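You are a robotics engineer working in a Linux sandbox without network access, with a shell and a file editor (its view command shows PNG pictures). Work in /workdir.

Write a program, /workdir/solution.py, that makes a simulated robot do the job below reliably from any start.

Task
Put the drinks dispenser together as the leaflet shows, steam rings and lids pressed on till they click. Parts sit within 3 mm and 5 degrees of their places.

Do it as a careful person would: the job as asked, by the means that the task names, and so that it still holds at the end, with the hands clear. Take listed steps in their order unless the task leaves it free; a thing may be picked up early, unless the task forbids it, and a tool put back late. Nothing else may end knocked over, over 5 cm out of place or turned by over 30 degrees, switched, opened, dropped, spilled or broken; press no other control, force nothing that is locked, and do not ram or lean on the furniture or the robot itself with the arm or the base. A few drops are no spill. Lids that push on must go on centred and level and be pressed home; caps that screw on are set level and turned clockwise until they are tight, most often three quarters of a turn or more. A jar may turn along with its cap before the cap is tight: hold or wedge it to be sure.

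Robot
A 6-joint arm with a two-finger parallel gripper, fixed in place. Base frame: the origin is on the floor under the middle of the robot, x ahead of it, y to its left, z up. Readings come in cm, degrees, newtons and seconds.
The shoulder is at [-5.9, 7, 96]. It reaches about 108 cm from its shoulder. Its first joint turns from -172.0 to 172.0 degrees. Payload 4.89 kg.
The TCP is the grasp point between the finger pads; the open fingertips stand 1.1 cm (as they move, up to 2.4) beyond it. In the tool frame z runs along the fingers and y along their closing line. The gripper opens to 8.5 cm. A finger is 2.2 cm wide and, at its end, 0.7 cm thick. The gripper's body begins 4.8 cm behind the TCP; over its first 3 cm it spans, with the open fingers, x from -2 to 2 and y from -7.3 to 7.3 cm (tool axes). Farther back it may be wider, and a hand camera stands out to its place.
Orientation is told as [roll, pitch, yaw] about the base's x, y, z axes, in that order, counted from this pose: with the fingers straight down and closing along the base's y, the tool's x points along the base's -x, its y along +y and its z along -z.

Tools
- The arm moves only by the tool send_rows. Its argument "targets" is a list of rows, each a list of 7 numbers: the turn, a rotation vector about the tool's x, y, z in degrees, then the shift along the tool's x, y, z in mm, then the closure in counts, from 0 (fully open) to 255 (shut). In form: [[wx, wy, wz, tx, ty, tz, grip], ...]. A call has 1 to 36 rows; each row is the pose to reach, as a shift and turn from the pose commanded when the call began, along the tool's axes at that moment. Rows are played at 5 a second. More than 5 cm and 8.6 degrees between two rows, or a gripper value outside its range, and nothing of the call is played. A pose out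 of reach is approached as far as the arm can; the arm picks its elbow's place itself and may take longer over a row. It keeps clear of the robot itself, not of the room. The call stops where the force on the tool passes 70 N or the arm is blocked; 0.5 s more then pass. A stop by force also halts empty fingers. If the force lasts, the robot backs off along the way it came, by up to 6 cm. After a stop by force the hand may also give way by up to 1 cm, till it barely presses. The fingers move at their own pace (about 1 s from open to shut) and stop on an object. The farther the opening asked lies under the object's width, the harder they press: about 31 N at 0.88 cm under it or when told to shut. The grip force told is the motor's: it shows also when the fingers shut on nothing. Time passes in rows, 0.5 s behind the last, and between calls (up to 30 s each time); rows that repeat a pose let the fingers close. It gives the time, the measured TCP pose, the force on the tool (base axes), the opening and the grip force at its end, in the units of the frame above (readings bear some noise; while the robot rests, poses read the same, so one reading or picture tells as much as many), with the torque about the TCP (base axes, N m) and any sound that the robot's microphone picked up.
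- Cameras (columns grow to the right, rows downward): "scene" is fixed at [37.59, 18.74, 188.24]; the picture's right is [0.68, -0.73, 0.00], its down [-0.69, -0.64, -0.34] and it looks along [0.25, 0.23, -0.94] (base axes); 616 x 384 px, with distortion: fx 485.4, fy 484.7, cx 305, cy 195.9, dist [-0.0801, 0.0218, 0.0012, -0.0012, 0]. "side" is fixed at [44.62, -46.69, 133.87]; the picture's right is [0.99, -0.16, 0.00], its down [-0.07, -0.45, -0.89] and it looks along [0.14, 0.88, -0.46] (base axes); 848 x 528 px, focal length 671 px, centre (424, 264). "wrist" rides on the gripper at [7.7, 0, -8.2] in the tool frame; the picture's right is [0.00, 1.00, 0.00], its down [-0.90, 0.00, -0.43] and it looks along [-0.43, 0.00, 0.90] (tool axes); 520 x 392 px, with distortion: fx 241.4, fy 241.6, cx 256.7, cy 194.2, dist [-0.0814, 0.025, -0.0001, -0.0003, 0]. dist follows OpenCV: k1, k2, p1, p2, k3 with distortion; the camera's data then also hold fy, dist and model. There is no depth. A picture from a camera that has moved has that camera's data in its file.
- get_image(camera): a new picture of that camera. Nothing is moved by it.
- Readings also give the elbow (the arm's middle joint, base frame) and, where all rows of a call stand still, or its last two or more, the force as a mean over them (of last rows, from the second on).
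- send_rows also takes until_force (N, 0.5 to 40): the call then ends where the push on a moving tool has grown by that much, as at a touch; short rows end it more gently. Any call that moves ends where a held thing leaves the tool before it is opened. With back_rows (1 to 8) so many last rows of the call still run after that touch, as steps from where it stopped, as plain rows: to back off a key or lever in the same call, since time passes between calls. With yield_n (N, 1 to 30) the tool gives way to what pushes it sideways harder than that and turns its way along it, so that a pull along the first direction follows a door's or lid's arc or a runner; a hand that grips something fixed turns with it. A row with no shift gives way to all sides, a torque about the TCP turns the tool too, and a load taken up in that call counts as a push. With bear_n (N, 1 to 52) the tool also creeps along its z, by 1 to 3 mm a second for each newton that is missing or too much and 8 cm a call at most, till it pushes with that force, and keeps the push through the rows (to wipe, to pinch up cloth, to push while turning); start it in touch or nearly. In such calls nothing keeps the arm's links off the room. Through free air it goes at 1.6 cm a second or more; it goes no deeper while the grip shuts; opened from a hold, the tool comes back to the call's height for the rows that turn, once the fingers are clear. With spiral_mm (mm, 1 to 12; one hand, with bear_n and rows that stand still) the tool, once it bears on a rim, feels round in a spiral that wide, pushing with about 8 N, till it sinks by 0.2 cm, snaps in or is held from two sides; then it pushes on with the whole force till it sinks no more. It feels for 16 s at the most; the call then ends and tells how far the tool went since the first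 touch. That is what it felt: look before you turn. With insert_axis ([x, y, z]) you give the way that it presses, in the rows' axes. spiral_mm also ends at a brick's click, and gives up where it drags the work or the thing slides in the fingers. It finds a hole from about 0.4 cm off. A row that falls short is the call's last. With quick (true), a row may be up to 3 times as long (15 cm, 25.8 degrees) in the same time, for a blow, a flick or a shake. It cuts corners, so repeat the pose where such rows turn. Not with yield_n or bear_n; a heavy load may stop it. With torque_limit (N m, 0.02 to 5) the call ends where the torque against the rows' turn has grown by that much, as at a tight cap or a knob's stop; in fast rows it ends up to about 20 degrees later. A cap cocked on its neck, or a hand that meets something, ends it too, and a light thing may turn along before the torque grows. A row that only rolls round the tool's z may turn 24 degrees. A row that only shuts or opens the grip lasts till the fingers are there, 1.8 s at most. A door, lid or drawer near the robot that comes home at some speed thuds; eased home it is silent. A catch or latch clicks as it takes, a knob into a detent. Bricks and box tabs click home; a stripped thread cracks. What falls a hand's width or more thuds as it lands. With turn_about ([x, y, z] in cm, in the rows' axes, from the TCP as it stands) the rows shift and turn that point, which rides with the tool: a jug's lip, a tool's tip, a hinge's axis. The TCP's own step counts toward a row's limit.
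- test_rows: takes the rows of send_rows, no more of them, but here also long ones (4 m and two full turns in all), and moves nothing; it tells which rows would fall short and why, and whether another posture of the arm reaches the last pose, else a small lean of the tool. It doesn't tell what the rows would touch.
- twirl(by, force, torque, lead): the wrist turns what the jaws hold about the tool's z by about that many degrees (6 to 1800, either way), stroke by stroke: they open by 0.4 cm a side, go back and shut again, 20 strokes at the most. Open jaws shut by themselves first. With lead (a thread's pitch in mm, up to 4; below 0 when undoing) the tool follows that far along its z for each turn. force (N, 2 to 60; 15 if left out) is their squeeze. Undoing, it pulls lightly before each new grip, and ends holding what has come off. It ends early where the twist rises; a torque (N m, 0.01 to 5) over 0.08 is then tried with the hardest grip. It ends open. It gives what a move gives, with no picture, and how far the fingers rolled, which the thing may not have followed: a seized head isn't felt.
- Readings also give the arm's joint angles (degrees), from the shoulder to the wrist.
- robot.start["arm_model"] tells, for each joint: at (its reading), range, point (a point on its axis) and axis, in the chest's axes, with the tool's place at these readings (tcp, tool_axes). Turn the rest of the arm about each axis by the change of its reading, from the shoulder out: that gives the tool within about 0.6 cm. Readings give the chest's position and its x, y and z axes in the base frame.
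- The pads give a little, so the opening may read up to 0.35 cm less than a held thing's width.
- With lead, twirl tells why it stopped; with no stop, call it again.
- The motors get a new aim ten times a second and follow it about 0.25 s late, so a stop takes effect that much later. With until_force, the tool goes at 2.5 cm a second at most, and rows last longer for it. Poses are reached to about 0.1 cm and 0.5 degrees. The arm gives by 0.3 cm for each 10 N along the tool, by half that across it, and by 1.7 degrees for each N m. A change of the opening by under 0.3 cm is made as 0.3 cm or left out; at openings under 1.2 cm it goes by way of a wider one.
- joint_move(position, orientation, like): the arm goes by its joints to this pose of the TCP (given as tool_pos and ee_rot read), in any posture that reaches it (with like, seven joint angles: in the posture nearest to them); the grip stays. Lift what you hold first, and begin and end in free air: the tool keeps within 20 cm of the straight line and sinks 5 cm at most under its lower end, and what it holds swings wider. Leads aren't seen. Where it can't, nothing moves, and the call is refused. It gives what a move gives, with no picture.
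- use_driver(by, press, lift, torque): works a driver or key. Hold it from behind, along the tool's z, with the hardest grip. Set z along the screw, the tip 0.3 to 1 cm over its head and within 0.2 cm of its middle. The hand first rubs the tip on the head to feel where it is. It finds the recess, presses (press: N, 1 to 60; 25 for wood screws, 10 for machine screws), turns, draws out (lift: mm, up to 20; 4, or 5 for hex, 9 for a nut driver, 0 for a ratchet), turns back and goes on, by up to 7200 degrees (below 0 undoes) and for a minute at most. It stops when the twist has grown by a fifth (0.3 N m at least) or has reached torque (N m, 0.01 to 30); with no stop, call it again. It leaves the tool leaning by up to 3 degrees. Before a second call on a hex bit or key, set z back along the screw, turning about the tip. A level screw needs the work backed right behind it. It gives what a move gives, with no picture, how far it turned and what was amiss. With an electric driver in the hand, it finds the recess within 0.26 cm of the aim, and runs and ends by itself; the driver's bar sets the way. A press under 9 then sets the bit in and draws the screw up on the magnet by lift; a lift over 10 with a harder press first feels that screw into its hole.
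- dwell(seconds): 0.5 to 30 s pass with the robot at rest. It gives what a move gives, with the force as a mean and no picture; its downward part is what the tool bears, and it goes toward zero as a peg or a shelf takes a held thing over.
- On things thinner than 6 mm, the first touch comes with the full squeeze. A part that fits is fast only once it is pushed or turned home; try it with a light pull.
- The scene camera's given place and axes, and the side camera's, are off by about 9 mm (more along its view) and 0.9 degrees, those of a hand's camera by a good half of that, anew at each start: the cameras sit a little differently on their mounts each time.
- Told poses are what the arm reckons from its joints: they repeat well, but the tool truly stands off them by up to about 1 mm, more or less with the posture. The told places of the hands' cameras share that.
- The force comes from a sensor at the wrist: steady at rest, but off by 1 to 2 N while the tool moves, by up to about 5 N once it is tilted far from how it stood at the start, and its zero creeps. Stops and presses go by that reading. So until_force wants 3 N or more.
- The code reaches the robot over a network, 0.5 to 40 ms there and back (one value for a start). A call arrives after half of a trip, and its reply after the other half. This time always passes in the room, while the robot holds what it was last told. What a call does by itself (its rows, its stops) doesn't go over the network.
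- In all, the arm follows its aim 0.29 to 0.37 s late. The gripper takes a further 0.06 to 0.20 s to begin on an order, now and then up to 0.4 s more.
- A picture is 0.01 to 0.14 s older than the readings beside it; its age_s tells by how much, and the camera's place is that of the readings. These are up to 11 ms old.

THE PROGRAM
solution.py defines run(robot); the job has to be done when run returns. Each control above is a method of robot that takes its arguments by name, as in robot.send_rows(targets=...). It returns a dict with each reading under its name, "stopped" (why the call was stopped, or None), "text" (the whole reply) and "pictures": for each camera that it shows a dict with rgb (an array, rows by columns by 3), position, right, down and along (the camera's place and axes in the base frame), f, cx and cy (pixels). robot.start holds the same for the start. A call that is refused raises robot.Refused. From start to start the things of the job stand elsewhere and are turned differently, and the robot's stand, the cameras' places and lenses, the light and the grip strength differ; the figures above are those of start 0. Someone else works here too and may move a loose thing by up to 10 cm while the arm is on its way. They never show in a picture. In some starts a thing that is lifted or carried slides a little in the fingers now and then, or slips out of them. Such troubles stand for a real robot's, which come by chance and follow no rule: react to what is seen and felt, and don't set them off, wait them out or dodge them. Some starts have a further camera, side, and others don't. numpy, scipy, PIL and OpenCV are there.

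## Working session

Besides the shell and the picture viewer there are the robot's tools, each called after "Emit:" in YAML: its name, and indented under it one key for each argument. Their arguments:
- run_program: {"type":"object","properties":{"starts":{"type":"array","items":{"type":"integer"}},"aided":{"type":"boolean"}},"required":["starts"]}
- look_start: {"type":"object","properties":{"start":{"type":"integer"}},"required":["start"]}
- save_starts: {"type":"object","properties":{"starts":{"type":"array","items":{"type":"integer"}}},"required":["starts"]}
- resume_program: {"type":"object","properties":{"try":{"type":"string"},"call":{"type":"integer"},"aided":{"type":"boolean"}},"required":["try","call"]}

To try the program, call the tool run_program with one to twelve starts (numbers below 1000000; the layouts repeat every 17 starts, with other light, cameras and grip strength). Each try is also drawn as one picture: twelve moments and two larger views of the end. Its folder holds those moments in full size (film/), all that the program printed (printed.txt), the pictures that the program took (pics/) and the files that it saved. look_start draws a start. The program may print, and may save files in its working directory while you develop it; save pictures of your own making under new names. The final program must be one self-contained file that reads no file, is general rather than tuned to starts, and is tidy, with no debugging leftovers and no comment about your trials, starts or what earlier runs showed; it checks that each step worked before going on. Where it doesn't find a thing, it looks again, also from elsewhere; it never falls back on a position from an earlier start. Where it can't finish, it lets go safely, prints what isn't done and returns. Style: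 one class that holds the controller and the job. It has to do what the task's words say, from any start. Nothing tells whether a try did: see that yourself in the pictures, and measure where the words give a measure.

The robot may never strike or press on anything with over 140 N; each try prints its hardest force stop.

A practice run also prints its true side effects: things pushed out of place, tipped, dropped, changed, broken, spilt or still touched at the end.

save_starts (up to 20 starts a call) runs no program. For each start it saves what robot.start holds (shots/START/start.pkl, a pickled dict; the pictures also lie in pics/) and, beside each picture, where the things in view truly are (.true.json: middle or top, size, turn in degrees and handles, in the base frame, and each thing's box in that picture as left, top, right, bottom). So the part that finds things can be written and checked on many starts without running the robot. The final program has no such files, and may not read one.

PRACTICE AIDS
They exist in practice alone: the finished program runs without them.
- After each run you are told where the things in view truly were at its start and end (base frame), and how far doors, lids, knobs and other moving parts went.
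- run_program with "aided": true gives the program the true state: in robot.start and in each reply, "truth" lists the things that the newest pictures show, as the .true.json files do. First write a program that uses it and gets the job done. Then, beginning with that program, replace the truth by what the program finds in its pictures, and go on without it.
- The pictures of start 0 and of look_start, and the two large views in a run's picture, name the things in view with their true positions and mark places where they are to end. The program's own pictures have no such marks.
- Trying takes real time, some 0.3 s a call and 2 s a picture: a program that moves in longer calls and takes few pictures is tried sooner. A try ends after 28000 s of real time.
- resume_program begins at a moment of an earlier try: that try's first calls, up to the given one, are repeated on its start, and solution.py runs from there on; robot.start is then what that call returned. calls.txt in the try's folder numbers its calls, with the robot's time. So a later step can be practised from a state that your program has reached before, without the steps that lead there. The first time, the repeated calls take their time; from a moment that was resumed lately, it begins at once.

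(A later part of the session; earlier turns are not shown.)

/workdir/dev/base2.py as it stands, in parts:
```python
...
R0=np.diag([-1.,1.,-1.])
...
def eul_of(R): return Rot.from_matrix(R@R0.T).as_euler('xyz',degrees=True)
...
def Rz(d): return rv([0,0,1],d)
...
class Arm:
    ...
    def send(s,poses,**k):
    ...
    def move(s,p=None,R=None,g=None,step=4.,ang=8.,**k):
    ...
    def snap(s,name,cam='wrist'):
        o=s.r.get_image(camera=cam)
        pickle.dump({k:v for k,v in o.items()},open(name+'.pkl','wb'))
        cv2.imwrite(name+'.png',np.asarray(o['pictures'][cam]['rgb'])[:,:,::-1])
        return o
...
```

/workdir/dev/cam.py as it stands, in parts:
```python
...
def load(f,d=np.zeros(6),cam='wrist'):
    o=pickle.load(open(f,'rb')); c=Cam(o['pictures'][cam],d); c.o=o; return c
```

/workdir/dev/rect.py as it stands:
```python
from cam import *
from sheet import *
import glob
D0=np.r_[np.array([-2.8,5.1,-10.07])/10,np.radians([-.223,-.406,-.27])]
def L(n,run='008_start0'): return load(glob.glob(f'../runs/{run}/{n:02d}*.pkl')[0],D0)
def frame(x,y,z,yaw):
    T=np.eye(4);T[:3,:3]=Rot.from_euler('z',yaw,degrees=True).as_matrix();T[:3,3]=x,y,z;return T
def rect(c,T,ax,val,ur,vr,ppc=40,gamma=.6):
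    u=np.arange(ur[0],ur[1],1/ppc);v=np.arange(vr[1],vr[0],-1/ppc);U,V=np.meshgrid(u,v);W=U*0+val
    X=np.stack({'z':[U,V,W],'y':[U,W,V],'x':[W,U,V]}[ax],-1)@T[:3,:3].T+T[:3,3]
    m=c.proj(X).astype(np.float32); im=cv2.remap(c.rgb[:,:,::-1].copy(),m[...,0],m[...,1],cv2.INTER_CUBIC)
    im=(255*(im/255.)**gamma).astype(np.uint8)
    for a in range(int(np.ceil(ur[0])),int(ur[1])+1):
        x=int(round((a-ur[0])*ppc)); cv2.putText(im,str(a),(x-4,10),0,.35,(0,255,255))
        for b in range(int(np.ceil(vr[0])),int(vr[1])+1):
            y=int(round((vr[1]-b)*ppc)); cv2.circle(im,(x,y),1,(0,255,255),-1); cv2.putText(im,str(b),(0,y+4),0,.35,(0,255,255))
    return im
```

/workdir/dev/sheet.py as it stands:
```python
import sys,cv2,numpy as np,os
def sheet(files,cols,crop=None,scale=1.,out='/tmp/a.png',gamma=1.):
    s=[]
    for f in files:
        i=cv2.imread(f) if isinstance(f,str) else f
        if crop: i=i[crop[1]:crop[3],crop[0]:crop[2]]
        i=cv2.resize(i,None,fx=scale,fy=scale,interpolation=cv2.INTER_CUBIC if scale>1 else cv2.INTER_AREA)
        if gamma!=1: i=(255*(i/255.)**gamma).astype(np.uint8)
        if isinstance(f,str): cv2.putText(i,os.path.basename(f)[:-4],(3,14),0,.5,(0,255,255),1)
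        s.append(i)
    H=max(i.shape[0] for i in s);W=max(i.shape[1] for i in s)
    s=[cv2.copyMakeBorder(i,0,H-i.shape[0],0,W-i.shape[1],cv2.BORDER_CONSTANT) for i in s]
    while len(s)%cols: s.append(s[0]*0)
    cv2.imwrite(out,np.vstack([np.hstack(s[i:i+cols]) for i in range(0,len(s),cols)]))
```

View /tmp/a.png

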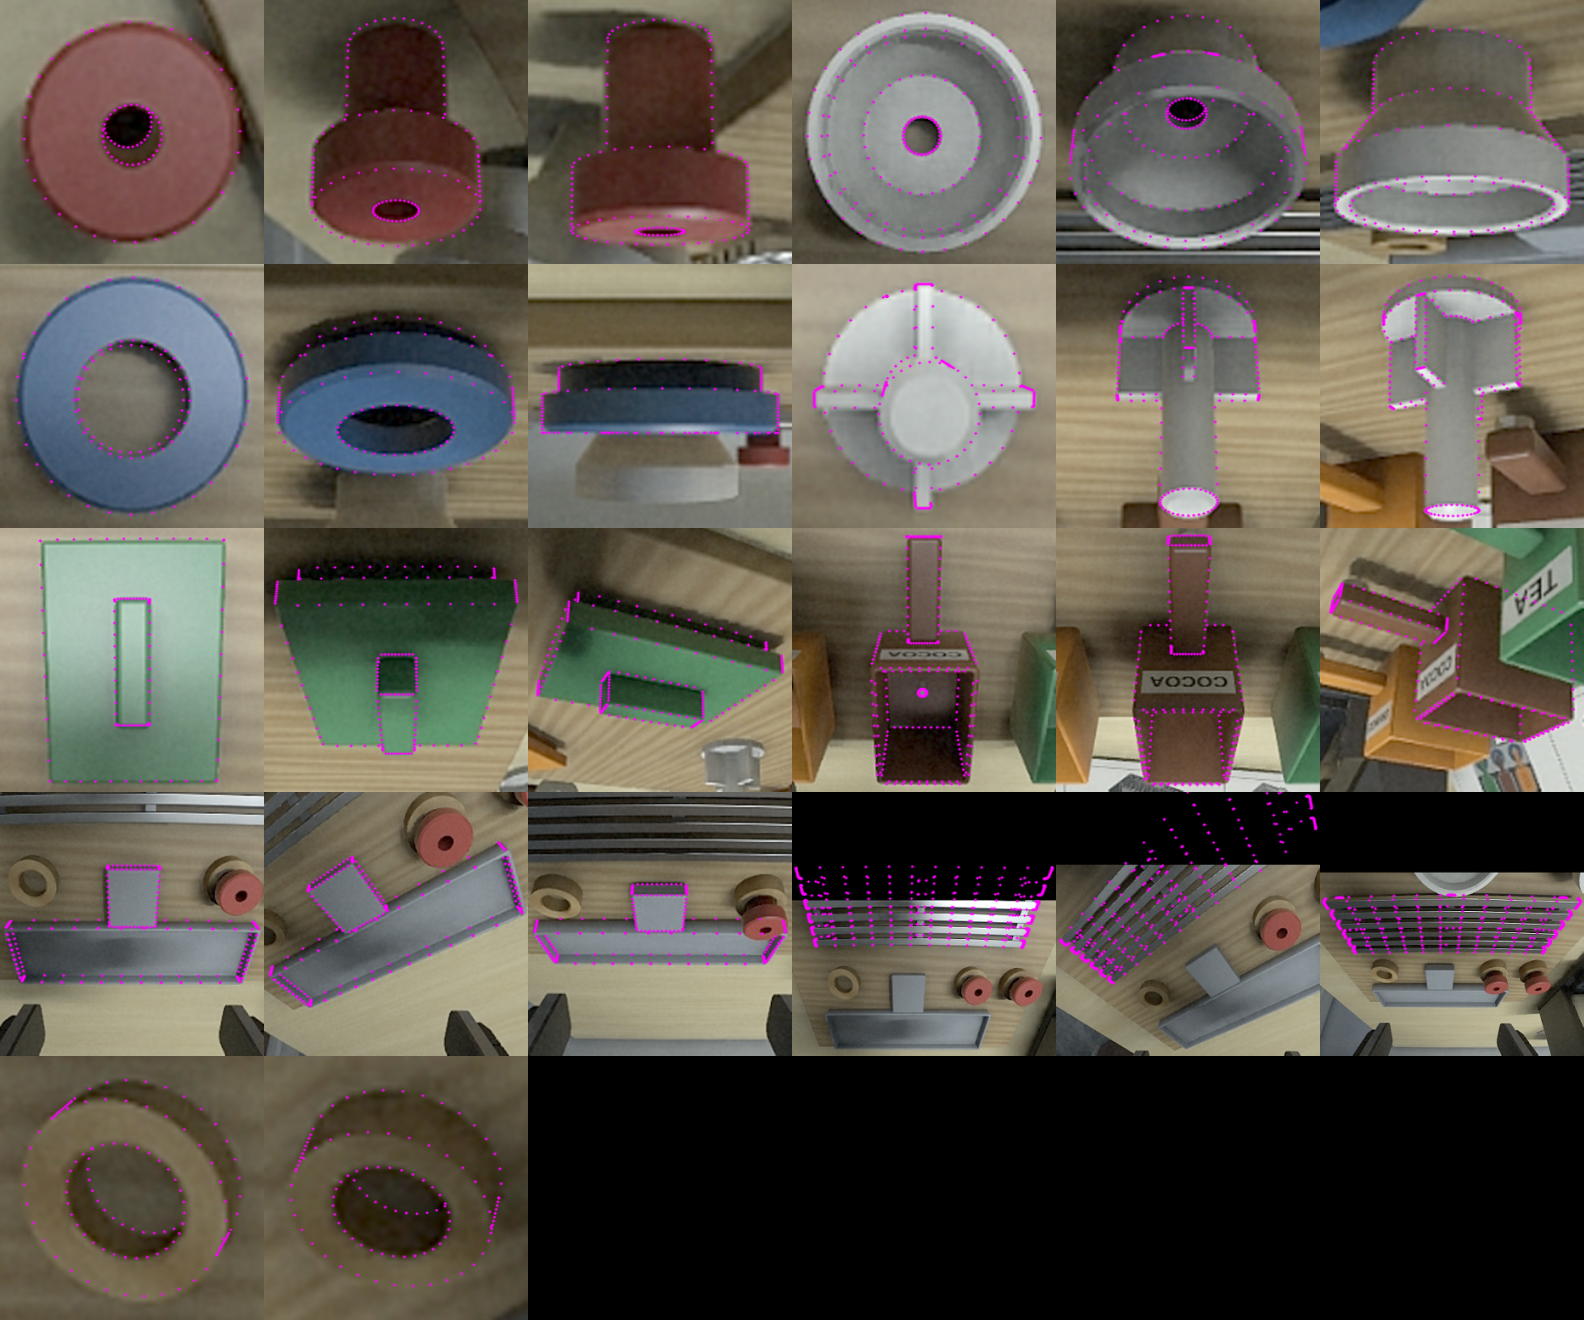

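```bash
cd /workdir; cat dev/base2.py > solution.py; cat >> solution.py <<'EOF'
def run(robot):
    a=Arm(robot)
    s=robot.start['pictures']['side']
    a.move([50,10,112],Rz(-9)@R0)
    R=Rot.from_matrix(np.array([-s['right'],np.cross(s['down'],-s['right']),s['down']]).T).as_matrix()
    p=s['position']+50*s['along']+6*s['down']
    def st(): return a.send([(a.p,a.R,a.g)]*3)
    a.move(p,R);o=st();a.snap('g0','side');print(p,R.tolist(),o['tool_pos'],o['ee_rot'],eul_of(R))
    a.move(R=R@Rz(90));st();a.snap('g1','side')
    for k,g in enumerate([25,50,75,100,125,150,175,200,225,240,255,200,150,100,50]):
        a.move(g=g);o=st();print(g,o['gripper_width'],o['gripper_force'],end='; ')
        if k in(3,6,10): a.snap(f'g{k}','side');a.snap(f'w{k}')
    a.move([55,25,108],Rz(52)@R0)
    c=np.array([66.8,50.3,74])+Rz(-38)@[0,3.9,15]
    a.move(c+[0,0,12],g=45);a.move(c+[0,0,1.75+.1],step=1);o=st();print(o['tool_pos'],o['ee_rot'],o['ft_force'])
    a.move(g=255);o=st();print(o['gripper_width'],o['gripper_force'],o['ft_force'],o['moment'])
    for i in range(4):
        a.move(a.p+Rz(-38)@[0,-.3,0],step=.1);o=st();print('pull',o['tool_pos'],o['ft_force'],o['moment'])
    for i in range(6):
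        a.move(a.p+[0,0,.4],step=.2);o=st();print('lift',o['tool_pos'],o['ee_rot'],o['ft_force'],o['moment'],o['gripper_width'])
    a.snap('b0','side');robot.dwell(seconds=10);a.snap('b1','side')
    o=a.move(a.p-[0,0,2.4],step=.2);print(o['text'])
    a.move(g=30);st();a.move(a.p+[0,0,10])
EOF
```

```text
(no output)
```

Emit:
run_program:
  starts: [0]

```text
start 0: the program ran to its end; ended at 109 s after 76 calls; force stops 0; side effects: none; picture: runs/009_start0/film.png
truly, at the start (base frame, cm): drinks dispenser body middle [66.8, 50.3, 81.9], turned -38.0 degrees; drip pan middle [92.5, 33.8, 75.7], turned -45.0 degrees; drip grid middle [84.3, 27.0, 75.5], turned -45.0 degrees; red nozzle middle [81.2, 39.5, 76.6], turned -45.0 degrees; mixing funnel middle [73.1, 28.6, 76.7], turned -45.0 degrees; orange canister middle [55.2, 68.6, 78.3], turned -45.0 degrees; powder stirrer middle [31.9, 80.8, 76.8], turned -39.0 degrees; red nozzle middle [84.9, 35.8, 76.6], turned -45.0 degrees; mixing funnel middle [79.5, 22.2, 76.7], turned -45.0 degrees; cocoa canister middle [48.8, 75.0, 78.3], turned -45.0 degrees; powder stirrer middle [40.9, 67.0, 77.8], turned -45.0 degrees; red nozzle middle [86.9, 7.4, 75.6], turned 99.0 degrees; mixing funnel middle [90.6, 11.6, 76.3], turned -129.0 degrees; tea canister middle [42.4, 81.3, 78.3], turned -45.0 degrees; powder stirrer middle [48.9, 48.3, 76.0], turned -132.0 degrees; steam ring middle [68.3, 23.8, 75.7], turned -45.0 degrees
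truly, at the end (base frame, cm): drinks dispenser body middle [66.7, 50.1, 81.9], turned -38.0 degrees; drip pan middle [92.5, 33.8, 75.7], turned -45.0 degrees; drip grid middle [84.3, 27.0, 75.5], turned -45.0 degrees; red nozzle middle [81.2, 39.5, 76.6], turned -45.0 degrees; mixing funnel middle [73.1, 28.6, 76.7], turned -45.0 degrees; orange canister middle [55.2, 68.6, 78.3], turned -45.0 degrees; powder stirrer middle [31.9, 80.8, 76.8], turned -39.0 degrees; red nozzle middle [84.9, 35.8, 76.6], turned -45.0 degrees; mixing funnel middle [79.5, 22.2, 76.7], turned -45.0 degrees; cocoa canister middle [48.8, 75.0, 78.3], turned -45.0 degrees; powder stirrer middle [40.9, 67.0, 77.8], turned -45.0 degrees; red nozzle middle [86.9, 7.4, 75.6], turned 99.0 degrees; mixing funnel middle [90.6, 11.6, 76.3], turned -129.0 degrees; tea canister middle [42.4, 81.3, 78.3], turned -45.0 degrees; powder stirrer middle [48.9, 48.3, 76.0], turned -132.0 degrees; steam ring middle [68.3, 23.8, 75.7], turned -45.0 degrees
[ 51.1286  -5.5596 105.5564] [[-0.9877079630224505, 0.1388045468740129, -0.07187682205788948], [0.15631052258161288, 0.8771417207131323, -0.45408085438021756], [1.767214283806412e-05, -0.459734379344753, -0.8880564735061559]] [51.15, -5.58, 105.57] [-27.3, -0.1, -8.9] [-2.73699688e+01  1.01253920e-03 -8.99281017e+00]
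25 7.71 0.0; 50 6.85 0.0; 75 6.05 0.1; 100 5.25 0.1; 125 4.32 0.0; 150 3.52 0.0; 175 2.64 0.1; 200 1.84 0.1; 225 1.04 0.0; 240 0.48 0.0; 255 0.0 25.4; 200 1.79 0.0; 150 3.47 0.1; 100 5.2 0.0; 50 6.88 0.1; [69.22, 53.31, 90.9] [0.0, 0.1, 52.0] [0.0, 0.0, 0.2]
6.32 31.5 [0.6, -0.7, 0.2] [0.02, 0.11, -0.26]
pull [69.15, 53.34, 90.83] [4.2, 7.9, 0.1] [-0.22, -0.62, 0.06]
pull [69.05, 53.19, 90.91] [8.7, 8.7, 0.6] [0.37, 0.38, 0.1]
pull [68.88, 53.01, 91.02] [9.1, 9.6, 0.2] [0.41, -0.18, -0.11]
pull [68.72, 52.81, 91.14] [7.9, 11.5, 3.6] [-0.19, -0.42, 0.03]
lift [68.62, 52.67, 91.17] [0.1, -0.3, 52.1] [5.5, 8.0, -3.6] [-0.24, -0.44, -0.13] 6.32
lift [68.53, 52.57, 91.17] [0.2, 0.1, 52.0] [3.7, 4.6, -11.1] [0.33, 0.09, -0.14] 6.32
lift [68.49, 52.44, 91.19] [0.3, 0.3, 52.0] [0.2, 2.6, -17.1] [-0.11, -0.18, 0.04] 6.32
lift [68.51, 52.44, 91.67] [0.2, -0.1, 52.0] [0.4, 0.0, -24.4] [0.08, 0.0, -0.02] 6.32
lift [68.47, 52.41, 92.9] [0.2, 0.0, 52.0] [0.0, -0.3, -24.1] [0.13, -0.05, -0.01] 6.32
lift [68.48, 52.42, 93.27] [0.2, 0.0, 52.0] [0.1, -0.1, -24.1] [0.12, -0.03, -0.01] 6.32
t: 102.9
tool_pos: [68.53, 52.5, 91.41]
ee_rot: [0.2, 0.1, 52.0]
ft_force: [1.6, 3.1, -12.3]
moment: [-0.01, 0.2, 0.07]
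gripper_width: 6.32
gripper_force: 30.4
joint angles: [30.5, 49.2, 0.0, 52.8, 101.9, 89.9, -21.4]
elbow: [33.4, 16.91, 123.81]
joints allow a turn about the tool's z of: [190.0, -150.0]
chest position: [0.02, 0.03, 96.0]
chest axes: [[1.0, 0.0, -0.0004], [0.0, 1.0, -0.0003], [0.0004, 0.0003, 1.0]]
```

```bash
cd /workdir/dev; python3 -c "
from rect import *
from base import *
out=[]
R=np.array([[-0.9877079630224505, 0.1388045468740129, -0.07187682205788948], [0.15631052258161288, 0.8771417207131323, -0.45408085438021756], [1.767214283806412e-05, -0.459734379344753, -0.8880564735061559]])
for i,ax in zip([0,1,3,10],'yxxx'):
    c=load(f'../runs/009_start0/g{i}.pkl',cam='side');T=np.eye(4);T[:3,:3]=R@(Rz(90) if i else np.eye(3))@np.diag([-1,1,-1]);T[:3,3]=[51.15,-5.58,105.57]
    out.append(rect(c,T,ax,0,(-11,9) if i==0 else (-10,10),(-4,16),36,.5))
sheet(out,2)
"
```

```text
(no output)
```

View /tmp/a.png

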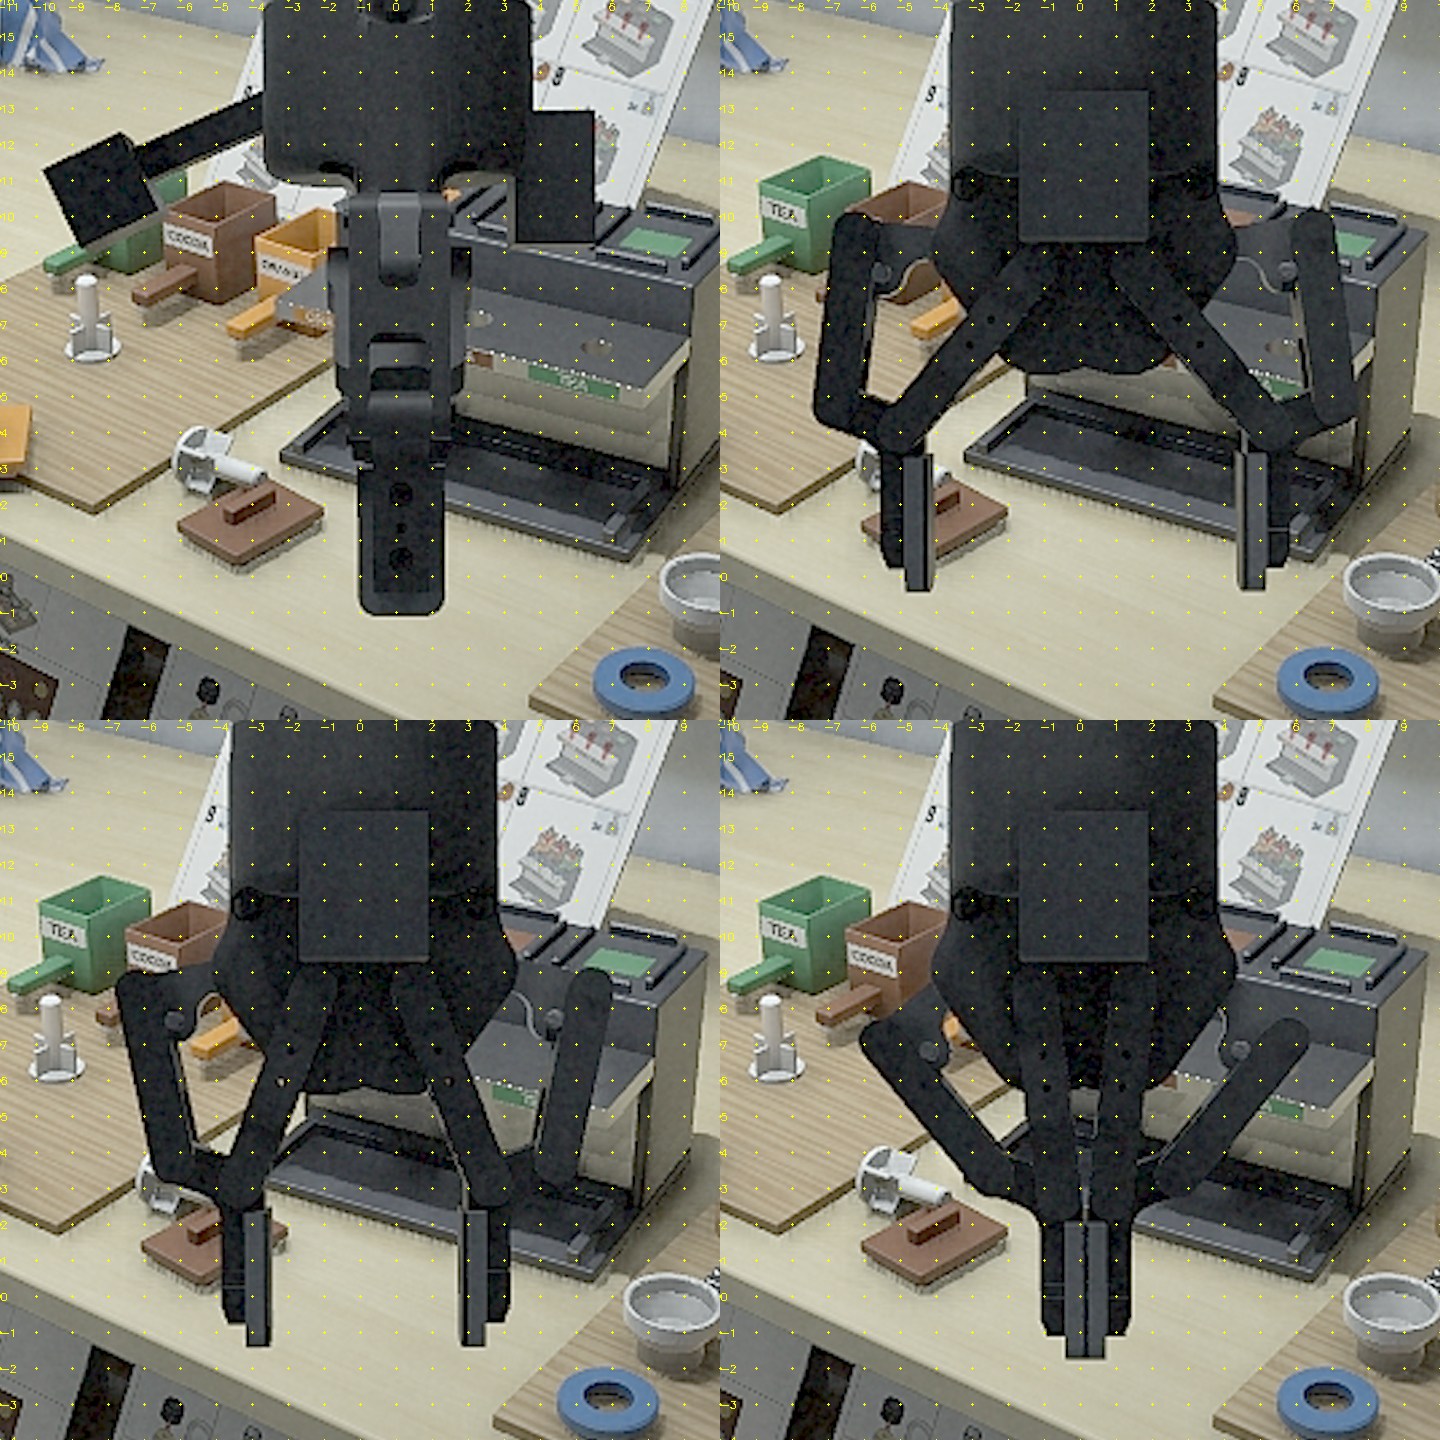

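```bash
cd /workdir
python3 -c "
import json,pickle,numpy as np
for i in range(0,34):
    d=pickle.load(open(f'shots/{i}/start.pkl','rb'));s=d['pictures']['scene'];a=s['position']+s['along']*(76-s['position'][2])/s['along'][2];az=np.degrees(np.arctan2(a[1],a[0]-6))
    T=json.load(open(f'shots/{i}/pics/000_scene.true.json'))['things'];A=[np.degrees(np.arctan2(t['centre'][1],t['centre'][0]-6))-az for t in T]
    print(i,round(az),round(np.hypot(a[0]-6,a[1])),round(min(A)),round(max(A)),end=' | ')
"
```

```text
0 37 76 -32 35 | 1 42 65 -29 32 | 2 44 72 -31 31 | 3 45 67 -40 29 | 4 40 70 -25 38 | 5 36 60 -41 40 | 6 42 58 -31 37 | 7 54 62 -37 26 | 8 42 61 -37 30 | 9 47 69 -37 29 | 10 40 73 -35 29 | 11 -22 59 -41 27 | 12 32 57 -31 49 | 13 38 71 -34 36 | 14 44 59 -37 33 | 15 42 78 -28 32 | 16 32 66 -27 36 | 17 36 69 -31 36 | 18 43 63 -30 31 | 19 42 79 -29 32 | 20 51 67 -46 24 | 21 38 67 -23 39 | 22 36 50 -42 39 | 23 43 66 -32 36 | 24 47 67 -30 33 | 25 39 59 -33 34 | 26 47 68 -37 29 | 27 48 70 -43 21 | 28 -28 57 -35 33 | 29 39 54 -38 43 | 30 37 76 -32 37 | 31 50 66 -44 27 | 32 46 77 -32 29 | 33 33 63 -28 35 | 
```

```bash
mkdir -p /workdir/src; cd /workdir/src; cat > a_geometry.py <<'EOF'
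"""Assembles the drinks dispenser in the leaflet's order.

Lengths are in cm, poses are 4 x 4 matrices in the robot's base frame. Every thing has a small solid model.
The models are fitted to the edges in the wrist camera's pictures, and they also serve to choose grips and paths
that touch nothing.
"""
from itertools import product
from types import SimpleNamespace

import cv2
import numpy as np
from scipy import ndimage
from scipy.spatial.transform import Rotation

X, Y, Z = np.eye(3)


# ---------------------------------------------------------------- poses

def norm(v):
    return np.linalg.norm(v, axis=-1)


def unit(v):
    return v / np.maximum(norm(v), 1e-9)[..., None]


def frame(rotation=np.eye(3), place=(0, 0, 0)):
    rotation, place = np.asarray(rotation, float), np.asarray(place, float)
    pose = np.zeros(np.broadcast_shapes(rotation.shape[:-2], place.shape[:-1]) + (4, 4))
    pose[..., :3, :3], pose[..., :3, 3], pose[..., 3, 3] = rotation, place, 1
    return pose


def shift(*place):
    return frame(place=place[0] if len(place) == 1 else place)


def turn(axis, degrees):
    return frame(Rotation.from_rotvec(np.multiply.outer(np.radians(degrees), axis)).as_matrix())


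def twist(step):
    """The pose for a shift (first three) and a rotation vector (last three)."""
    return frame(Rotation.from_rotvec(step[3:]).as_matrix(), step[:3])


def untwist(pose):
    return np.concatenate([pose[..., :3, 3], Rotation.from_matrix(pose[..., :3, :3]).as_rotvec()], -1)


def inverse(pose):
    back = np.swapaxes(pose[..., :3, :3], -1, -2)
    return frame(back, -(back @ pose[..., :3, 3:])[..., 0])


def moved(pose, points):
    return points @ np.swapaxes(pose[..., :3, :3], -1, -2) + pose[..., None, :3, 3]


def angle_between(a, b):
    return np.degrees(np.arccos(np.clip((a * b).sum(-1), -1, 1)))


def heading(pose):
    return np.degrees(np.arctan2(pose[1, 0], pose[0, 0]))


def bearing(degrees):
    a = np.radians(degrees)
    return np.stack([np.cos(a), np.sin(a), 0 * a], -1)


def blend(start, end, shares):
    """Poses on the straight way from start to end."""
    swing = Rotation.from_matrix(end[:3, :3] @ start[:3, :3].T).as_rotvec()
    shares = np.asarray(shares, float)[:, None]
    return frame(Rotation.from_rotvec(shares * swing).as_matrix() @ start[:3, :3],
                 start[:3, 3] + shares * (end[:3, 3] - start[:3, 3]))


def gaps(path):
    """Shift and turn (degrees) between the poses of a path."""
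    steps = untwist(inverse(path[:-1]) @ path[1:])
    return norm(steps[:, :3]), np.degrees(norm(steps[:, 3:]))


def line(*poses, step=0.5):
    path = [poses[0][None]]
    for start, end in zip(poses, poses[1:]):
        far, swing = gaps(np.array([start, end]))
        count = int(max(far[0] / step, swing[0] / (4 * step))) + 1
        path.append(blend(start, end, np.arange(1, count + 1) / count))
    return np.concatenate(path)


# ---------------------------------------------------------------- the arm and the hand

UPPER_ARM, FOREARM, SIDE_STEP, WRIST_LINK, HAND_LENGTH = 42.5, 39.2, 13.4, 10.0, 24.2
FULL_STRETCH = 81.4
FULL_OPENING = 8.5
FINGERS_DOWN = np.diag([-1.0, 1.0, -1.0])
CAMERA_MOUNT = frame(np.array([[0, 1, 0], [-0.9031, 0, -0.4294], [-0.4294, 0, 0.9031]]).T, (7.7, 0, -8.2))


def posture(poses, shoulder):
    """For tool poses: base turn, reach and height of the wrist, slope of the wrist link, wrist bend, tool roll."""
    along = poses[..., :3, 2]
    wrist = poses[..., :3, 3] - HAND_LENGTH * along - shoulder
    base = np.arctan2(wrist[..., 1], wrist[..., 0]) - np.arcsin(SIDE_STEP / np.maximum(norm(wrist[..., :2]), 14))
    out, across = bearing(np.degrees(base)), bearing(np.degrees(base) + 90)
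    link = unit(np.cross(along, across))
    inner = wrist - WRIST_LINK * link
    return np.stack([base, (inner * out).sum(-1), inner[..., 2], np.arctan2(link[..., 2], (link * out).sum(-1)),
                     np.radians(angle_between(along, across)),
                     np.arctan2((poses[..., :3, 1] * link).sum(-1), -(poses[..., :3, 0] * link).sum(-1))], -1)


def arm_frames(q, shoulder):
    """For postures: the tool pose and the points elbow, forearm's end, wrist, hand's root."""
    base, reach, height, slope, bend, roll = (q[..., i, None] for i in range(6))
    out, across = bearing(np.degrees(q[..., 0])), bearing(np.degrees(q[..., 0]) + 90)
    link = np.cos(slope) * out + np.sin(slope) * Z
    along = np.cos(bend) * across + np.sin(bend) * np.cross(across, link)
    tool_x = np.sin(roll) * np.cross(link, along) - np.cos(roll) * link
    inner = shoulder + reach * out + height * Z
    root = inner + SIDE_STEP * across + WRIST_LINK * link
    span = np.hypot(reach, height)
    lean = np.arctan2(height, reach) + np.arccos(np.clip(
        (UPPER_ARM ** 2 + span ** 2 - FOREARM ** 2) / (2 * UPPER_ARM * span), -1, 1))
    elbow = shoulder + UPPER_ARM * (np.cos(lean) * out + np.sin(lean) * Z)
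    pose = frame(np.stack([tool_x, np.cross(along, tool_x), along], -1), root + HAND_LENGTH * along)
    return pose, elbow, inner, inner + SIDE_STEP * across, root


def stretch(q):
    return np.hypot(q[..., 1], q[..., 2])


def reachable(q):
    return ((stretch(q) < FULL_STRETCH) & (q[..., 1] > 22) & (abs(q[..., 0]) < np.radians(165))
            & (abs(q[..., 3]) < np.radians(80)) & (abs(q[..., 4] - np.pi / 2) < np.radians(72))
            & (abs(q[..., 5]) < np.radians(170)))


def fingertip(opening):
    """How far the fingertips stand beyond the TCP."""
    return np.sqrt(5.714 ** 2 - (opening / 2 - 0.49) ** 2) - 3.203
EOF
cd /workdir; cat src/a_geometry.py > solution.py; cat >> solution.py <<'EOF'
import pickle
class J:
    def __init__(s,robot):
        s.robot=robot; s.note(robot.start); s.grip=0
        s.shoulder=np.array(robot.start['chest position'])+robot.start['arm_model']['point'][0]
    def note(s,o):
        s.o=o; s.pose=frame(Rotation.from_euler('xyz',o['ee_rot'],degrees=True).as_matrix()@FINGERS_DOWN,o['tool_pos'])
    def go(s,T):
        a,b=posture(s.pose,s.shoulder),posture(T,s.shoulder)
        if not reachable(b): return False
        P=arm_frames(a+np.linspace(0,1,200)[:,None]*(b-a),s.shoulder)[0]
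        d,w=gaps(P); c=np.r_[0,np.cumsum(np.maximum(d/4.6,w/8))]; n=int(c[-1]*1.3)+2
        v=np.minimum(1,np.minimum(np.arange(n)+.7,n-np.arange(n)-.5)/2.); 
        idx=np.minimum(np.searchsorted(c,np.cumsum(v)/v.sum()*c[-1]),199); P=np.concatenate([P[idx],T[None]])
        for i in range(0,len(P),36):
            r=untwist(inverse(s.pose)@P[i:i+36]); s.note(s.robot.send_rows(targets=np.c_[np.degrees(r[:,3:]),r[:,:3]*10,np.zeros(len(r))].tolist()))
        e=untwist(inverse(s.pose)@T)
        if norm(e[:3])>.1 or s.o['stopped']: print('off',e.round(2),s.o['stopped'])
        return True
def view(at,d,az,el,off=12):
    h=bearing(az); eye=at+d*(h*np.cos(np.radians(el))+Z*np.sin(np.radians(el)))
    z=-(h*np.cos(np.radians(el-off))+Z*np.sin(np.radians(el-off))); x=np.cross(Z,-h)
    T=frame(np.array([x,np.cross(z,x),z]).T,eye)@inverse(CAMERA_MOUNT); return twist(untwist(T))
def run(robot):
    j=J(robot); s=robot.start['pictures']['scene']; a=s['position']+s['along']*(76-s['position'][2])/s['along'][2]-j.shoulder
    az=np.degrees(np.arctan2(a[1],a[0])); out=dict(survey=[],calib=[],scene=s)
    offs=np.linspace(-40,40,6)
    for r,O in [(62,offs),(82,offs[::-1])]:
        for o in O:
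            if j.go(frame(turn(Z,az+o)[:3,:3]@FINGERS_DOWN,j.shoulder+r*bearing(az+o)+[0,0,9.5])): out['survey'].append(robot.get_image(camera='wrist')['pictures']['wrist'])
    b=np.array([t for t in robot.start['truth'] if 'body' in t['name']][0]['centre']); b[2]=87
    ab=np.degrees(np.arctan2(b[1],b[0]-6))
    for da,el in [(-120,80),(-80,62),(-35,58),(0,85),(35,58),(80,62),(120,80)]:
        for e in (el,el-8,el-16):
            T=view(b,26,ab+180+da,e); T[2,3]=max(T[2,3],104)
            if j.go(T): out['calib'].append(robot.get_image(camera='wrist')['pictures']['wrist']); break
    print(len(out['survey']),len(out['calib'])); pickle.dump(out,open('data.pkl','wb'))
EOF
```

```text
(no output)
```

Emit:
run_program:
  starts: [0,1,2,3,4,5]
  aided: true

```text
start 0: the program ran to its end; ended at 51 s after 38 calls; force stops 0; side effects: none; picture: runs/010_start0/film.png
truly, at the start (base frame, cm): drinks dispenser body middle [66.8, 50.3, 81.9], turned -38.0 degrees; drip pan middle [92.5, 33.8, 75.7], turned -45.0 degrees; drip grid middle [84.3, 27.0, 75.5], turned -45.0 degrees; red nozzle middle [81.2, 39.5, 76.6], turned -45.0 degrees; mixing funnel middle [73.1, 28.6, 76.7], turned -45.0 degrees; orange canister middle [55.2, 68.6, 78.3], turned -45.0 degrees; powder stirrer middle [31.9, 80.8, 76.8], turned -39.0 degrees; red nozzle middle [84.9, 35.8, 76.6], turned -45.0 degrees; mixing funnel middle [79.5, 22.2, 76.7], turned -45.0 degrees; cocoa canister middle [48.8, 75.0, 78.3], turned -45.0 degrees; powder stirrer middle [40.9, 67.0, 77.8], turned -45.0 degrees; red nozzle middle [86.9, 7.4, 75.6], turned 99.0 degrees; mixing funnel middle [90.6, 11.6, 76.3], turned -129.0 degrees; tea canister middle [42.4, 81.3, 78.3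], turned -45.0 degrees; powder stirrer middle [48.9, 48.3, 76.0], turned -132.0 degrees; steam ring middle [68.3, 23.8, 75.7], turned -45.0 degrees
truly, at the end (base frame, cm): drinks dispenser body middle [66.8, 50.3, 81.9], turned -38.0 degrees; drip pan middle [92.5, 33.8, 75.7], turned -45.0 degrees; drip grid middle [84.3, 27.0, 75.5], turned -45.0 degrees; red nozzle middle [81.2, 39.5, 76.6], turned -45.0 degrees; mixing funnel middle [73.1, 28.6, 76.7], turned -45.0 degrees; orange canister middle [55.2, 68.6, 78.3], turned -45.0 degrees; powder stirrer middle [31.9, 80.8, 76.8], turned -39.0 degrees; red nozzle middle [84.9, 35.8, 76.6], turned -45.0 degrees; mixing funnel middle [79.5, 22.2, 76.7], turned -45.0 degrees; cocoa canister middle [48.8, 75.0, 78.3], turned -45.0 degrees; powder stirrer middle [40.9, 67.0, 77.8], turned -45.0 degrees; red nozzle middle [86.9, 7.4, 75.6], turned 99.0 degrees; mixing funnel middle [90.6, 11.6, 76.3], turned -129.0 degrees; tea canister middle [42.4, 81.3, 78.3], turned -45.0 degrees; powder stirrer middle [48.9, 48.3, 76.0], turned -132.0 degrees; steam ring middle [68.3, 23.8, 75.7], turned -45.0 degrees
off [-0.1  -0.05 -0.01 -0.    0.01  0.  ] None
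off [ 0.02 -0.06  0.09 -0.01  0.    0.  ] None
off [ 0.05  0.04 -0.15  0.01 -0.   -0.  ] None
off [-0.06  0.03  0.11 -0.   -0.   -0.  ] None
off [ 0.11  0.02  0.01  0.   -0.    0.  ] None
12 7

start 1: the program ran to its end; ended at 48 s after 38 calls; force stops 0; side effects: none; picture: runs/010_start1/film.png
truly, at the start (base frame, cm): drinks dispenser body middle [60.2, 57.6, 81.9], turned -43.0 degrees; drip pan middle [85.4, 40.9, 75.7], turned -45.0 degrees; drip grid middle [77.2, 34.1, 75.5], turned -45.0 degrees; red nozzle middle [74.1, 46.5, 76.6], turned -45.0 degrees; mixing funnel middle [66.0, 35.6, 76.7], turned -45.0 degrees; orange canister middle [48.1, 75.7, 78.3], turned -45.0 degrees; powder stirrer middle [28.8, 79.6, 77.8], turned 57.0 degrees; red nozzle middle [94.1, 25.3, 75.2], turned 54.0 degrees; mixing funnel middle [72.4, 29.3, 76.7], turned -45.0 degrees; cocoa canister middle [41.7, 82.0, 78.3], turned -45.0 degrees; powder stirrer middle [33.8, 74.1, 77.8], turned -45.0 degrees; red nozzle middle [95.7, 31.5, 75.6], turned 90.0 degrees; mixing funnel middle [84.3, 17.8, 75.7], turned -18.0 degrees; tea canister middle [35.4, 88.4, 78.3], turned -45.0 degrees; powder stirrer middle [42.9, 66.2, 77.8], turned -111.0 degrees; steam ring middle [61.2, 30.8, 75.7], turned -45.0 degrees
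truly, at the end (base frame, cm): drinks dispenser body middle [60.2, 57.6, 81.9], turned -43.0 degrees; drip pan middle [85.4, 40.9, 75.7], turned -45.0 degrees; drip grid middle [77.2, 34.1, 75.5], turned -45.0 degrees; red nozzle middle [74.1, 46.5, 76.6], turned -45.0 degrees; mixing funnel middle [66.0, 35.6, 76.7], turned -45.0 degrees; orange canister middle [48.1, 75.7, 78.3], turned -45.0 degrees; powder stirrer middle [28.8, 79.6, 77.8], turned 57.0 degrees; red nozzle middle [94.1, 25.3, 75.2], turned 54.0 degrees; mixing funnel middle [72.4, 29.3, 76.7], turned -45.0 degrees; cocoa canister middle [41.7, 82.0, 78.3], turned -45.0 degrees; powder stirrer middle [33.8, 74.1, 77.8], turned -45.0 degrees; red nozzle middle [95.7, 31.5, 75.6], turned 90.0 degrees; mixing funnel middle [84.3, 17.8, 75.7], turned -18.0 degrees; tea canister middle [35.4, 88.4, 78.3], turned -45.0 degrees; powder stirrer middle [42.9, 66.2, 77.8], turned -111.0 degrees; steam ring middle [61.2, 30.8, 75.7], turned -45.0 degrees
off [-0.11 -0.08  0.08  0.01 -0.    0.  ] None
off [-0.08  0.08 -0.05  0.   -0.01 -0.  ] None
off [ 0.01 -0.09  0.14 -0.    0.   -0.  ] None
off [ 0.12 -0.   -0.03 -0.   -0.    0.  ] None
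off [ 0.05 -0.04 -0.11  0.    0.    0.01] None
off [-0.16  0.02 -0.07  0.01 -0.   -0.  ] None
off [ 0.03 -0.23 -0.33  0.    0.   -0.  ] None
12 7

start 2: the program ran to its end; ended at 53 s after 38 calls; force stops 0; side effects: none; picture: runs/010_start2/film.png
truly, at the start (base frame, cm): drinks dispenser body middle [67.4, 56.0, 81.9], turned 54.0 degrees; drip pan middle [89.0, 37.3, 75.7], turned -45.0 degrees; drip grid middle [80.8, 30.5, 75.5], turned -45.0 degrees; red nozzle middle [76.5, 45.5, 76.6], turned -62.0 degrees; mixing funnel middle [69.6, 32.1, 76.7], turned -45.0 degrees; orange canister middle [51.2, 72.7, 78.3], turned -46.0 degrees; powder stirrer middle [28.5, 79.7, 77.8], turned 109.0 degrees; red nozzle middle [68.2, 22.6, 76.6], turned 141.0 degrees; mixing funnel middle [75.9, 25.7, 76.7], turned -45.0 degrees; cocoa canister middle [45.0, 79.1, 78.3], turned -46.0 degrees; powder stirrer middle [36.9, 71.4, 77.8], turned -46.0 degrees; red nozzle middle [90.9, 19.4, 75.6], turned -22.0 degrees; mixing funnel middle [96.7, 22.8, 75.7], turned -28.0 degrees; tea canister middle [38.7, 85.6, 78.3], turned -46.0 degrees; powder stirrer middle [40.0, 61.8, 77.8], turned 155.0 degrees; steam ring middle [64.8, 27.3, 75.7], turned -45.0 degrees
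truly, at the end (base frame, cm): drinks dispenser body middle [67.4, 56.0, 81.9], turned 54.0 degrees; drip pan middle [89.0, 37.3, 75.7], turned -45.0 degrees; drip grid middle [80.8, 30.5, 75.5], turned -45.0 degrees; red nozzle middle [76.5, 45.5, 76.6], turned -62.0 degrees; mixing funnel middle [69.6, 32.1, 76.7], turned -45.0 degrees; orange canister middle [51.2, 72.7, 78.3], turned -46.0 degrees; powder stirrer middle [28.5, 79.7, 77.8], turned 109.0 degrees; red nozzle middle [68.2, 22.6, 76.6], turned 141.0 degrees; mixing funnel middle [75.9, 25.7, 76.7], turned -45.0 degrees; cocoa canister middle [45.0, 79.1, 78.3], turned -46.0 degrees; powder stirrer middle [36.9, 71.4, 77.8], turned -46.0 degrees; red nozzle middle [90.9, 19.4, 75.6], turned -22.0 degrees; mixing funnel middle [96.7, 22.8, 75.7], turned -28.0 degrees; tea canister middle [38.7, 85.6, 78.3], turned -46.0 degrees; powder stirrer middle [40.0, 61.8, 77.8], turned 155.0 degrees; steam ring middle [64.8, 27.3, 75.7], turned -45.0 degrees
off [ 0.08 -0.01 -0.08  0.   -0.   -0.  ] None
off [-0.12 -0.03  0.02 -0.   -0.   -0.  ] None
off [-0.12  0.05  0.05 -0.   -0.   -0.01] None
off [ 0.12 -0.04 -0.13  0.   -0.   -0.  ] None
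off [-0.01  0.18  0.12  0.01 -0.    0.01] None
off [0.05 0.07 0.07 0.   0.   0.  ] None
12 7

start 3: the program ran to its end; ended at 47 s after 38 calls; force stops 0; side effects: none; picture: runs/010_start3/film.png
truly, at the start (base frame, cm): drinks dispenser body middle [56.3, 42.5, 81.9], turned -131.0 degrees; drip pan middle [81.9, 30.3, 75.7], turned -45.0 degrees; drip grid middle [73.7, 23.5, 75.5], turned -45.0 degrees; red nozzle middle [70.7, 38.6, 76.6], turned -36.0 degrees; mixing funnel middle [62.5, 25.0, 76.7], turned -45.0 degrees; orange canister middle [50.4, 65.5, 78.3], turned 80.0 degrees; powder stirrer middle [27.1, 78.1, 77.8], turned -141.0 degrees; red nozzle middle [74.2, 32.2, 76.6], turned -45.0 degrees; mixing funnel middle [89.4, 16.6, 76.2], turned 121.0 degrees; cocoa canister middle [37.9, 70.2, 78.3], turned -48.0 degrees; powder stirrer middle [29.5, 62.7, 77.8], turned -48.0 degrees; red nozzle middle [84.0, 22.5, 76.6], turned -45.0 degrees; mixing funnel middle [80.9, 6.8, 75.7], turned -83.0 degrees; tea canister middle [38.6, 85.4, 77.3], turned -135.0 degrees; powder stirrer middle [41.0, 56.2, 77.8], turned 121.0 degrees; steam ring middle [57.7, 20.2, 75.7], turned -45.0 degrees
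truly, at the end (base frame, cm): drinks dispenser body middle [56.3, 42.5, 81.9], turned -131.0 degrees; drip pan middle [81.9, 30.3, 75.7], turned -45.0 degrees; drip grid middle [73.7, 23.5, 75.5], turned -45.0 degrees; red nozzle middle [70.7, 38.6, 76.6], turned -36.0 degrees; mixing funnel middle [62.5, 25.0, 76.7], turned -45.0 degrees; orange canister middle [50.4, 65.5, 78.3], turned 80.0 degrees; powder stirrer middle [27.1, 78.1, 77.8], turned -141.0 degrees; red nozzle middle [74.2, 32.2, 76.6], turned -45.0 degrees; mixing funnel middle [89.4, 16.6, 76.2], turned 121.0 degrees; cocoa canister middle [37.9, 70.2, 78.3], turned -48.0 degrees; powder stirrer middle [29.5, 62.7, 77.8], turned -48.0 degrees; red nozzle middle [84.0, 22.5, 76.6], turned -45.0 degrees; mixing funnel middle [80.9, 6.8, 75.7], turned -83.0 degrees; tea canister middle [38.6, 85.4, 77.3], turned -135.0 degrees; powder stirrer middle [41.0, 56.2, 77.8], turned 121.0 degrees; steam ring middle [57.7, 20.2, 75.7], turned -45.0 degrees
off [ 0.08  0.02  0.06  0.   -0.   -0.01] None
off [-0.11  0.01  0.01  0.    0.01  0.  ] None
off [-0.1   0.06  0.05  0.    0.   -0.  ] None
off [-0.06  0.02  0.09 -0.   -0.   -0.  ] None
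off [-0.04 -0.01 -0.11 -0.   -0.01  0.  ] None
off [-0.14 -0.05 -0.16  0.01 -0.    0.  ] None
12 7

start 4: the program ran to its end; ended at 48 s after 38 calls; force stops 0; side effects: none; picture: runs/010_start4/film.png
truly, at the start (base frame, cm): drinks dispenser body middle [61.7, 53.6, 81.9], turned -133.0 degrees; drip pan middle [92.5, 40.9, 75.7], turned -45.0 degrees; drip grid middle [84.3, 34.1, 75.5], turned -45.0 degrees; red nozzle middle [72.2, 47.3, 75.2], turned -133.0 degrees; mixing funnel middle [73.1, 35.6, 76.7], turned -45.0 degrees; orange canister middle [55.2, 75.0, 78.3], turned -45.0 degrees; powder stirrer middle [24.8, 85.6, 75.3], turned -119.0 degrees; red nozzle middle [104.8, 30.2, 75.2], turned -99.0 degrees; mixing funnel middle [79.5, 29.3, 76.7], turned -45.0 degrees; cocoa canister middle [48.8, 81.3, 78.3], turned -45.0 degrees; powder stirrer middle [38.5, 72.1, 77.8], turned -139.0 degrees; red nozzle middle [97.6, 24.2, 75.6], turned 90.0 degrees; mixing funnel middle [85.8, 22.9, 76.7], turned -45.0 degrees; tea canister middle [45.2, 93.7, 78.3], turned -150.0 degrees; powder stirrer middle [47.3, 67.1, 77.8], turned -45.0 degrees; steam ring middle [68.3, 30.8, 75.7], turned -45.0 degrees
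truly, at the end (base frame, cm): drinks dispenser body middle [61.7, 53.6, 81.9], turned -133.0 degrees; drip pan middle [92.5, 40.9, 75.7], turned -45.0 degrees; drip grid middle [84.3, 34.1, 75.5], turned -45.0 degrees; red nozzle middle [72.2, 47.3, 75.2], turned -133.0 degrees; mixing funnel middle [73.1, 35.6, 76.7], turned -45.0 degrees; orange canister middle [55.2, 75.0, 78.3], turned -45.0 degrees; powder stirrer middle [24.8, 85.6, 75.3], turned -119.0 degrees; red nozzle middle [104.8, 30.2, 75.2], turned -99.0 degrees; mixing funnel middle [79.5, 29.3, 76.7], turned -45.0 degrees; cocoa canister middle [48.8, 81.3, 78.3], turned -45.0 degrees; powder stirrer middle [38.5, 72.1, 77.8], turned -139.0 degrees; red nozzle middle [97.6, 24.2, 75.6], turned 90.0 degrees; mixing funnel middle [85.8, 22.9, 76.7], turned -45.0 degrees; tea canister middle [45.2, 93.7, 78.3], turned -150.0 degrees; powder stirrer middle [47.3, 67.1, 77.8], turned -45.0 degrees; steam ring middle [68.3, 30.8, 75.7], turned -45.0 degrees
off [-0.02 -0.05 -0.11 -0.01 -0.   -0.  ] None
off [-0.09  0.04  0.11  0.    0.    0.  ] None
off [-0.03 -0.03  0.1   0.01  0.    0.  ] None
off [ 0.02  0.04 -0.11  0.   -0.   -0.  ] None
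off [-0.09 -0.02 -0.04 -0.    0.   -0.  ] None
off [-0.02 -0.11  0.02 -0.   -0.    0.01] None
off [-0.13 -0.07  0.08 -0.01 -0.01 -0.  ] None
off [-0.02 -0.05  0.09 -0.    0.01  0.  ] None
off [-0.08  0.03  0.09 -0.01 -0.   -0.01] None
off [0.01 0.18 0.09 0.   0.   0.  ] None
12 7

start 5: the program ran to its end; ended at 48 s after 38 calls; force stops 0; side effects: none; picture: runs/010_start5/film.png
truly, at the start (base frame, cm): drinks dispenser body middle [57.2, 41.6, 81.9], turned 139.0 degrees; drip pan middle [81.9, 23.2, 75.7], turned -45.0 degrees; drip grid middle [73.7, 16.4, 75.5], turned -45.0 degrees; red nozzle middle [70.6, 28.8, 76.6], turned -45.0 degrees; mixing funnel middle [62.5, 18.0, 76.7], turned -45.0 degrees; orange canister middle [45.0, 58.1, 78.3], turned -45.0 degrees; powder stirrer middle [24.8, 74.6, 76.8], turned -149.0 degrees; red nozzle middle [83.4, 3.9, 75.6], turned -60.0 degrees; mixing funnel middle [68.9, 11.6, 76.7], turned -45.0 degrees; cocoa canister middle [38.7, 64.5, 78.3], turned -45.0 degrees; powder stirrer middle [30.7, 56.6, 77.8], turned -45.0 degrees; red nozzle middle [89.9, 6.5, 75.2], turned 23.0 degrees; mixing funnel middle [75.2, 5.2, 76.7], turned -45.0 degrees; tea canister middle [32.3, 70.9, 78.3], turned -45.0 degrees; powder stirrer middle [37.1, 50.2, 77.8], turned -45.0 degrees; steam ring middle [75.0, -6.1, 74.7], turned 70.0 degrees
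truly, at the end (base frame, cm): drinks dispenser body middle [57.2, 41.6, 81.9], turned 139.0 degrees; drip pan middle [81.9, 23.2, 75.7], turned -45.0 degrees; drip grid middle [73.7, 16.4, 75.5], turned -45.0 degrees; red nozzle middle [70.6, 28.8, 76.6], turned -45.0 degrees; mixing funnel middle [62.5, 18.0, 76.7], turned -45.0 degrees; orange canister middle [45.0, 58.1, 78.3], turned -45.0 degrees; powder stirrer middle [24.8, 74.6, 76.8], turned -149.0 degrees; red nozzle middle [83.4, 3.9, 75.6], turned -60.0 degrees; mixing funnel middle [68.9, 11.6, 76.7], turned -45.0 degrees; cocoa canister middle [38.7, 64.5, 78.3], turned -45.0 degrees; powder stirrer middle [30.7, 56.6, 77.8], turned -45.0 degrees; red nozzle middle [89.9, 6.5, 75.2], turned 23.0 degrees; mixing funnel middle [75.2, 5.2, 76.7], turned -45.0 degrees; tea canister middle [32.3, 70.9, 78.3], turned -45.0 degrees; powder stirrer middle [37.1, 50.2, 77.8], turned -45.0 degrees; steam ring middle [75.0, -6.1, 74.7], turned 70.0 degrees
off [-0.02  0.04 -0.12 -0.   -0.    0.  ] None
off [ 0.05  0.18  0.07 -0.   -0.    0.01] None
12 7
```

```bash
ls /workdir/runs; df -h /workdir | tail -1
```

```text
002_start4
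003_start0
004_start0
005_start0
007_start0
008_start0
009_start0
010_start0
010_start1
010_start2
010_start3
010_start4
010_start5
/dev/vda        252G  1.9G   80G   3% /
```

```bash
cd /workdir; sed -i "s/if norm(e\[:3\])>.1 or s.o\['stopped'\]: print/if s.o['stopped']: print/" solution.py; cp solution.py dev/collect.py
```

```text
(no output)
```

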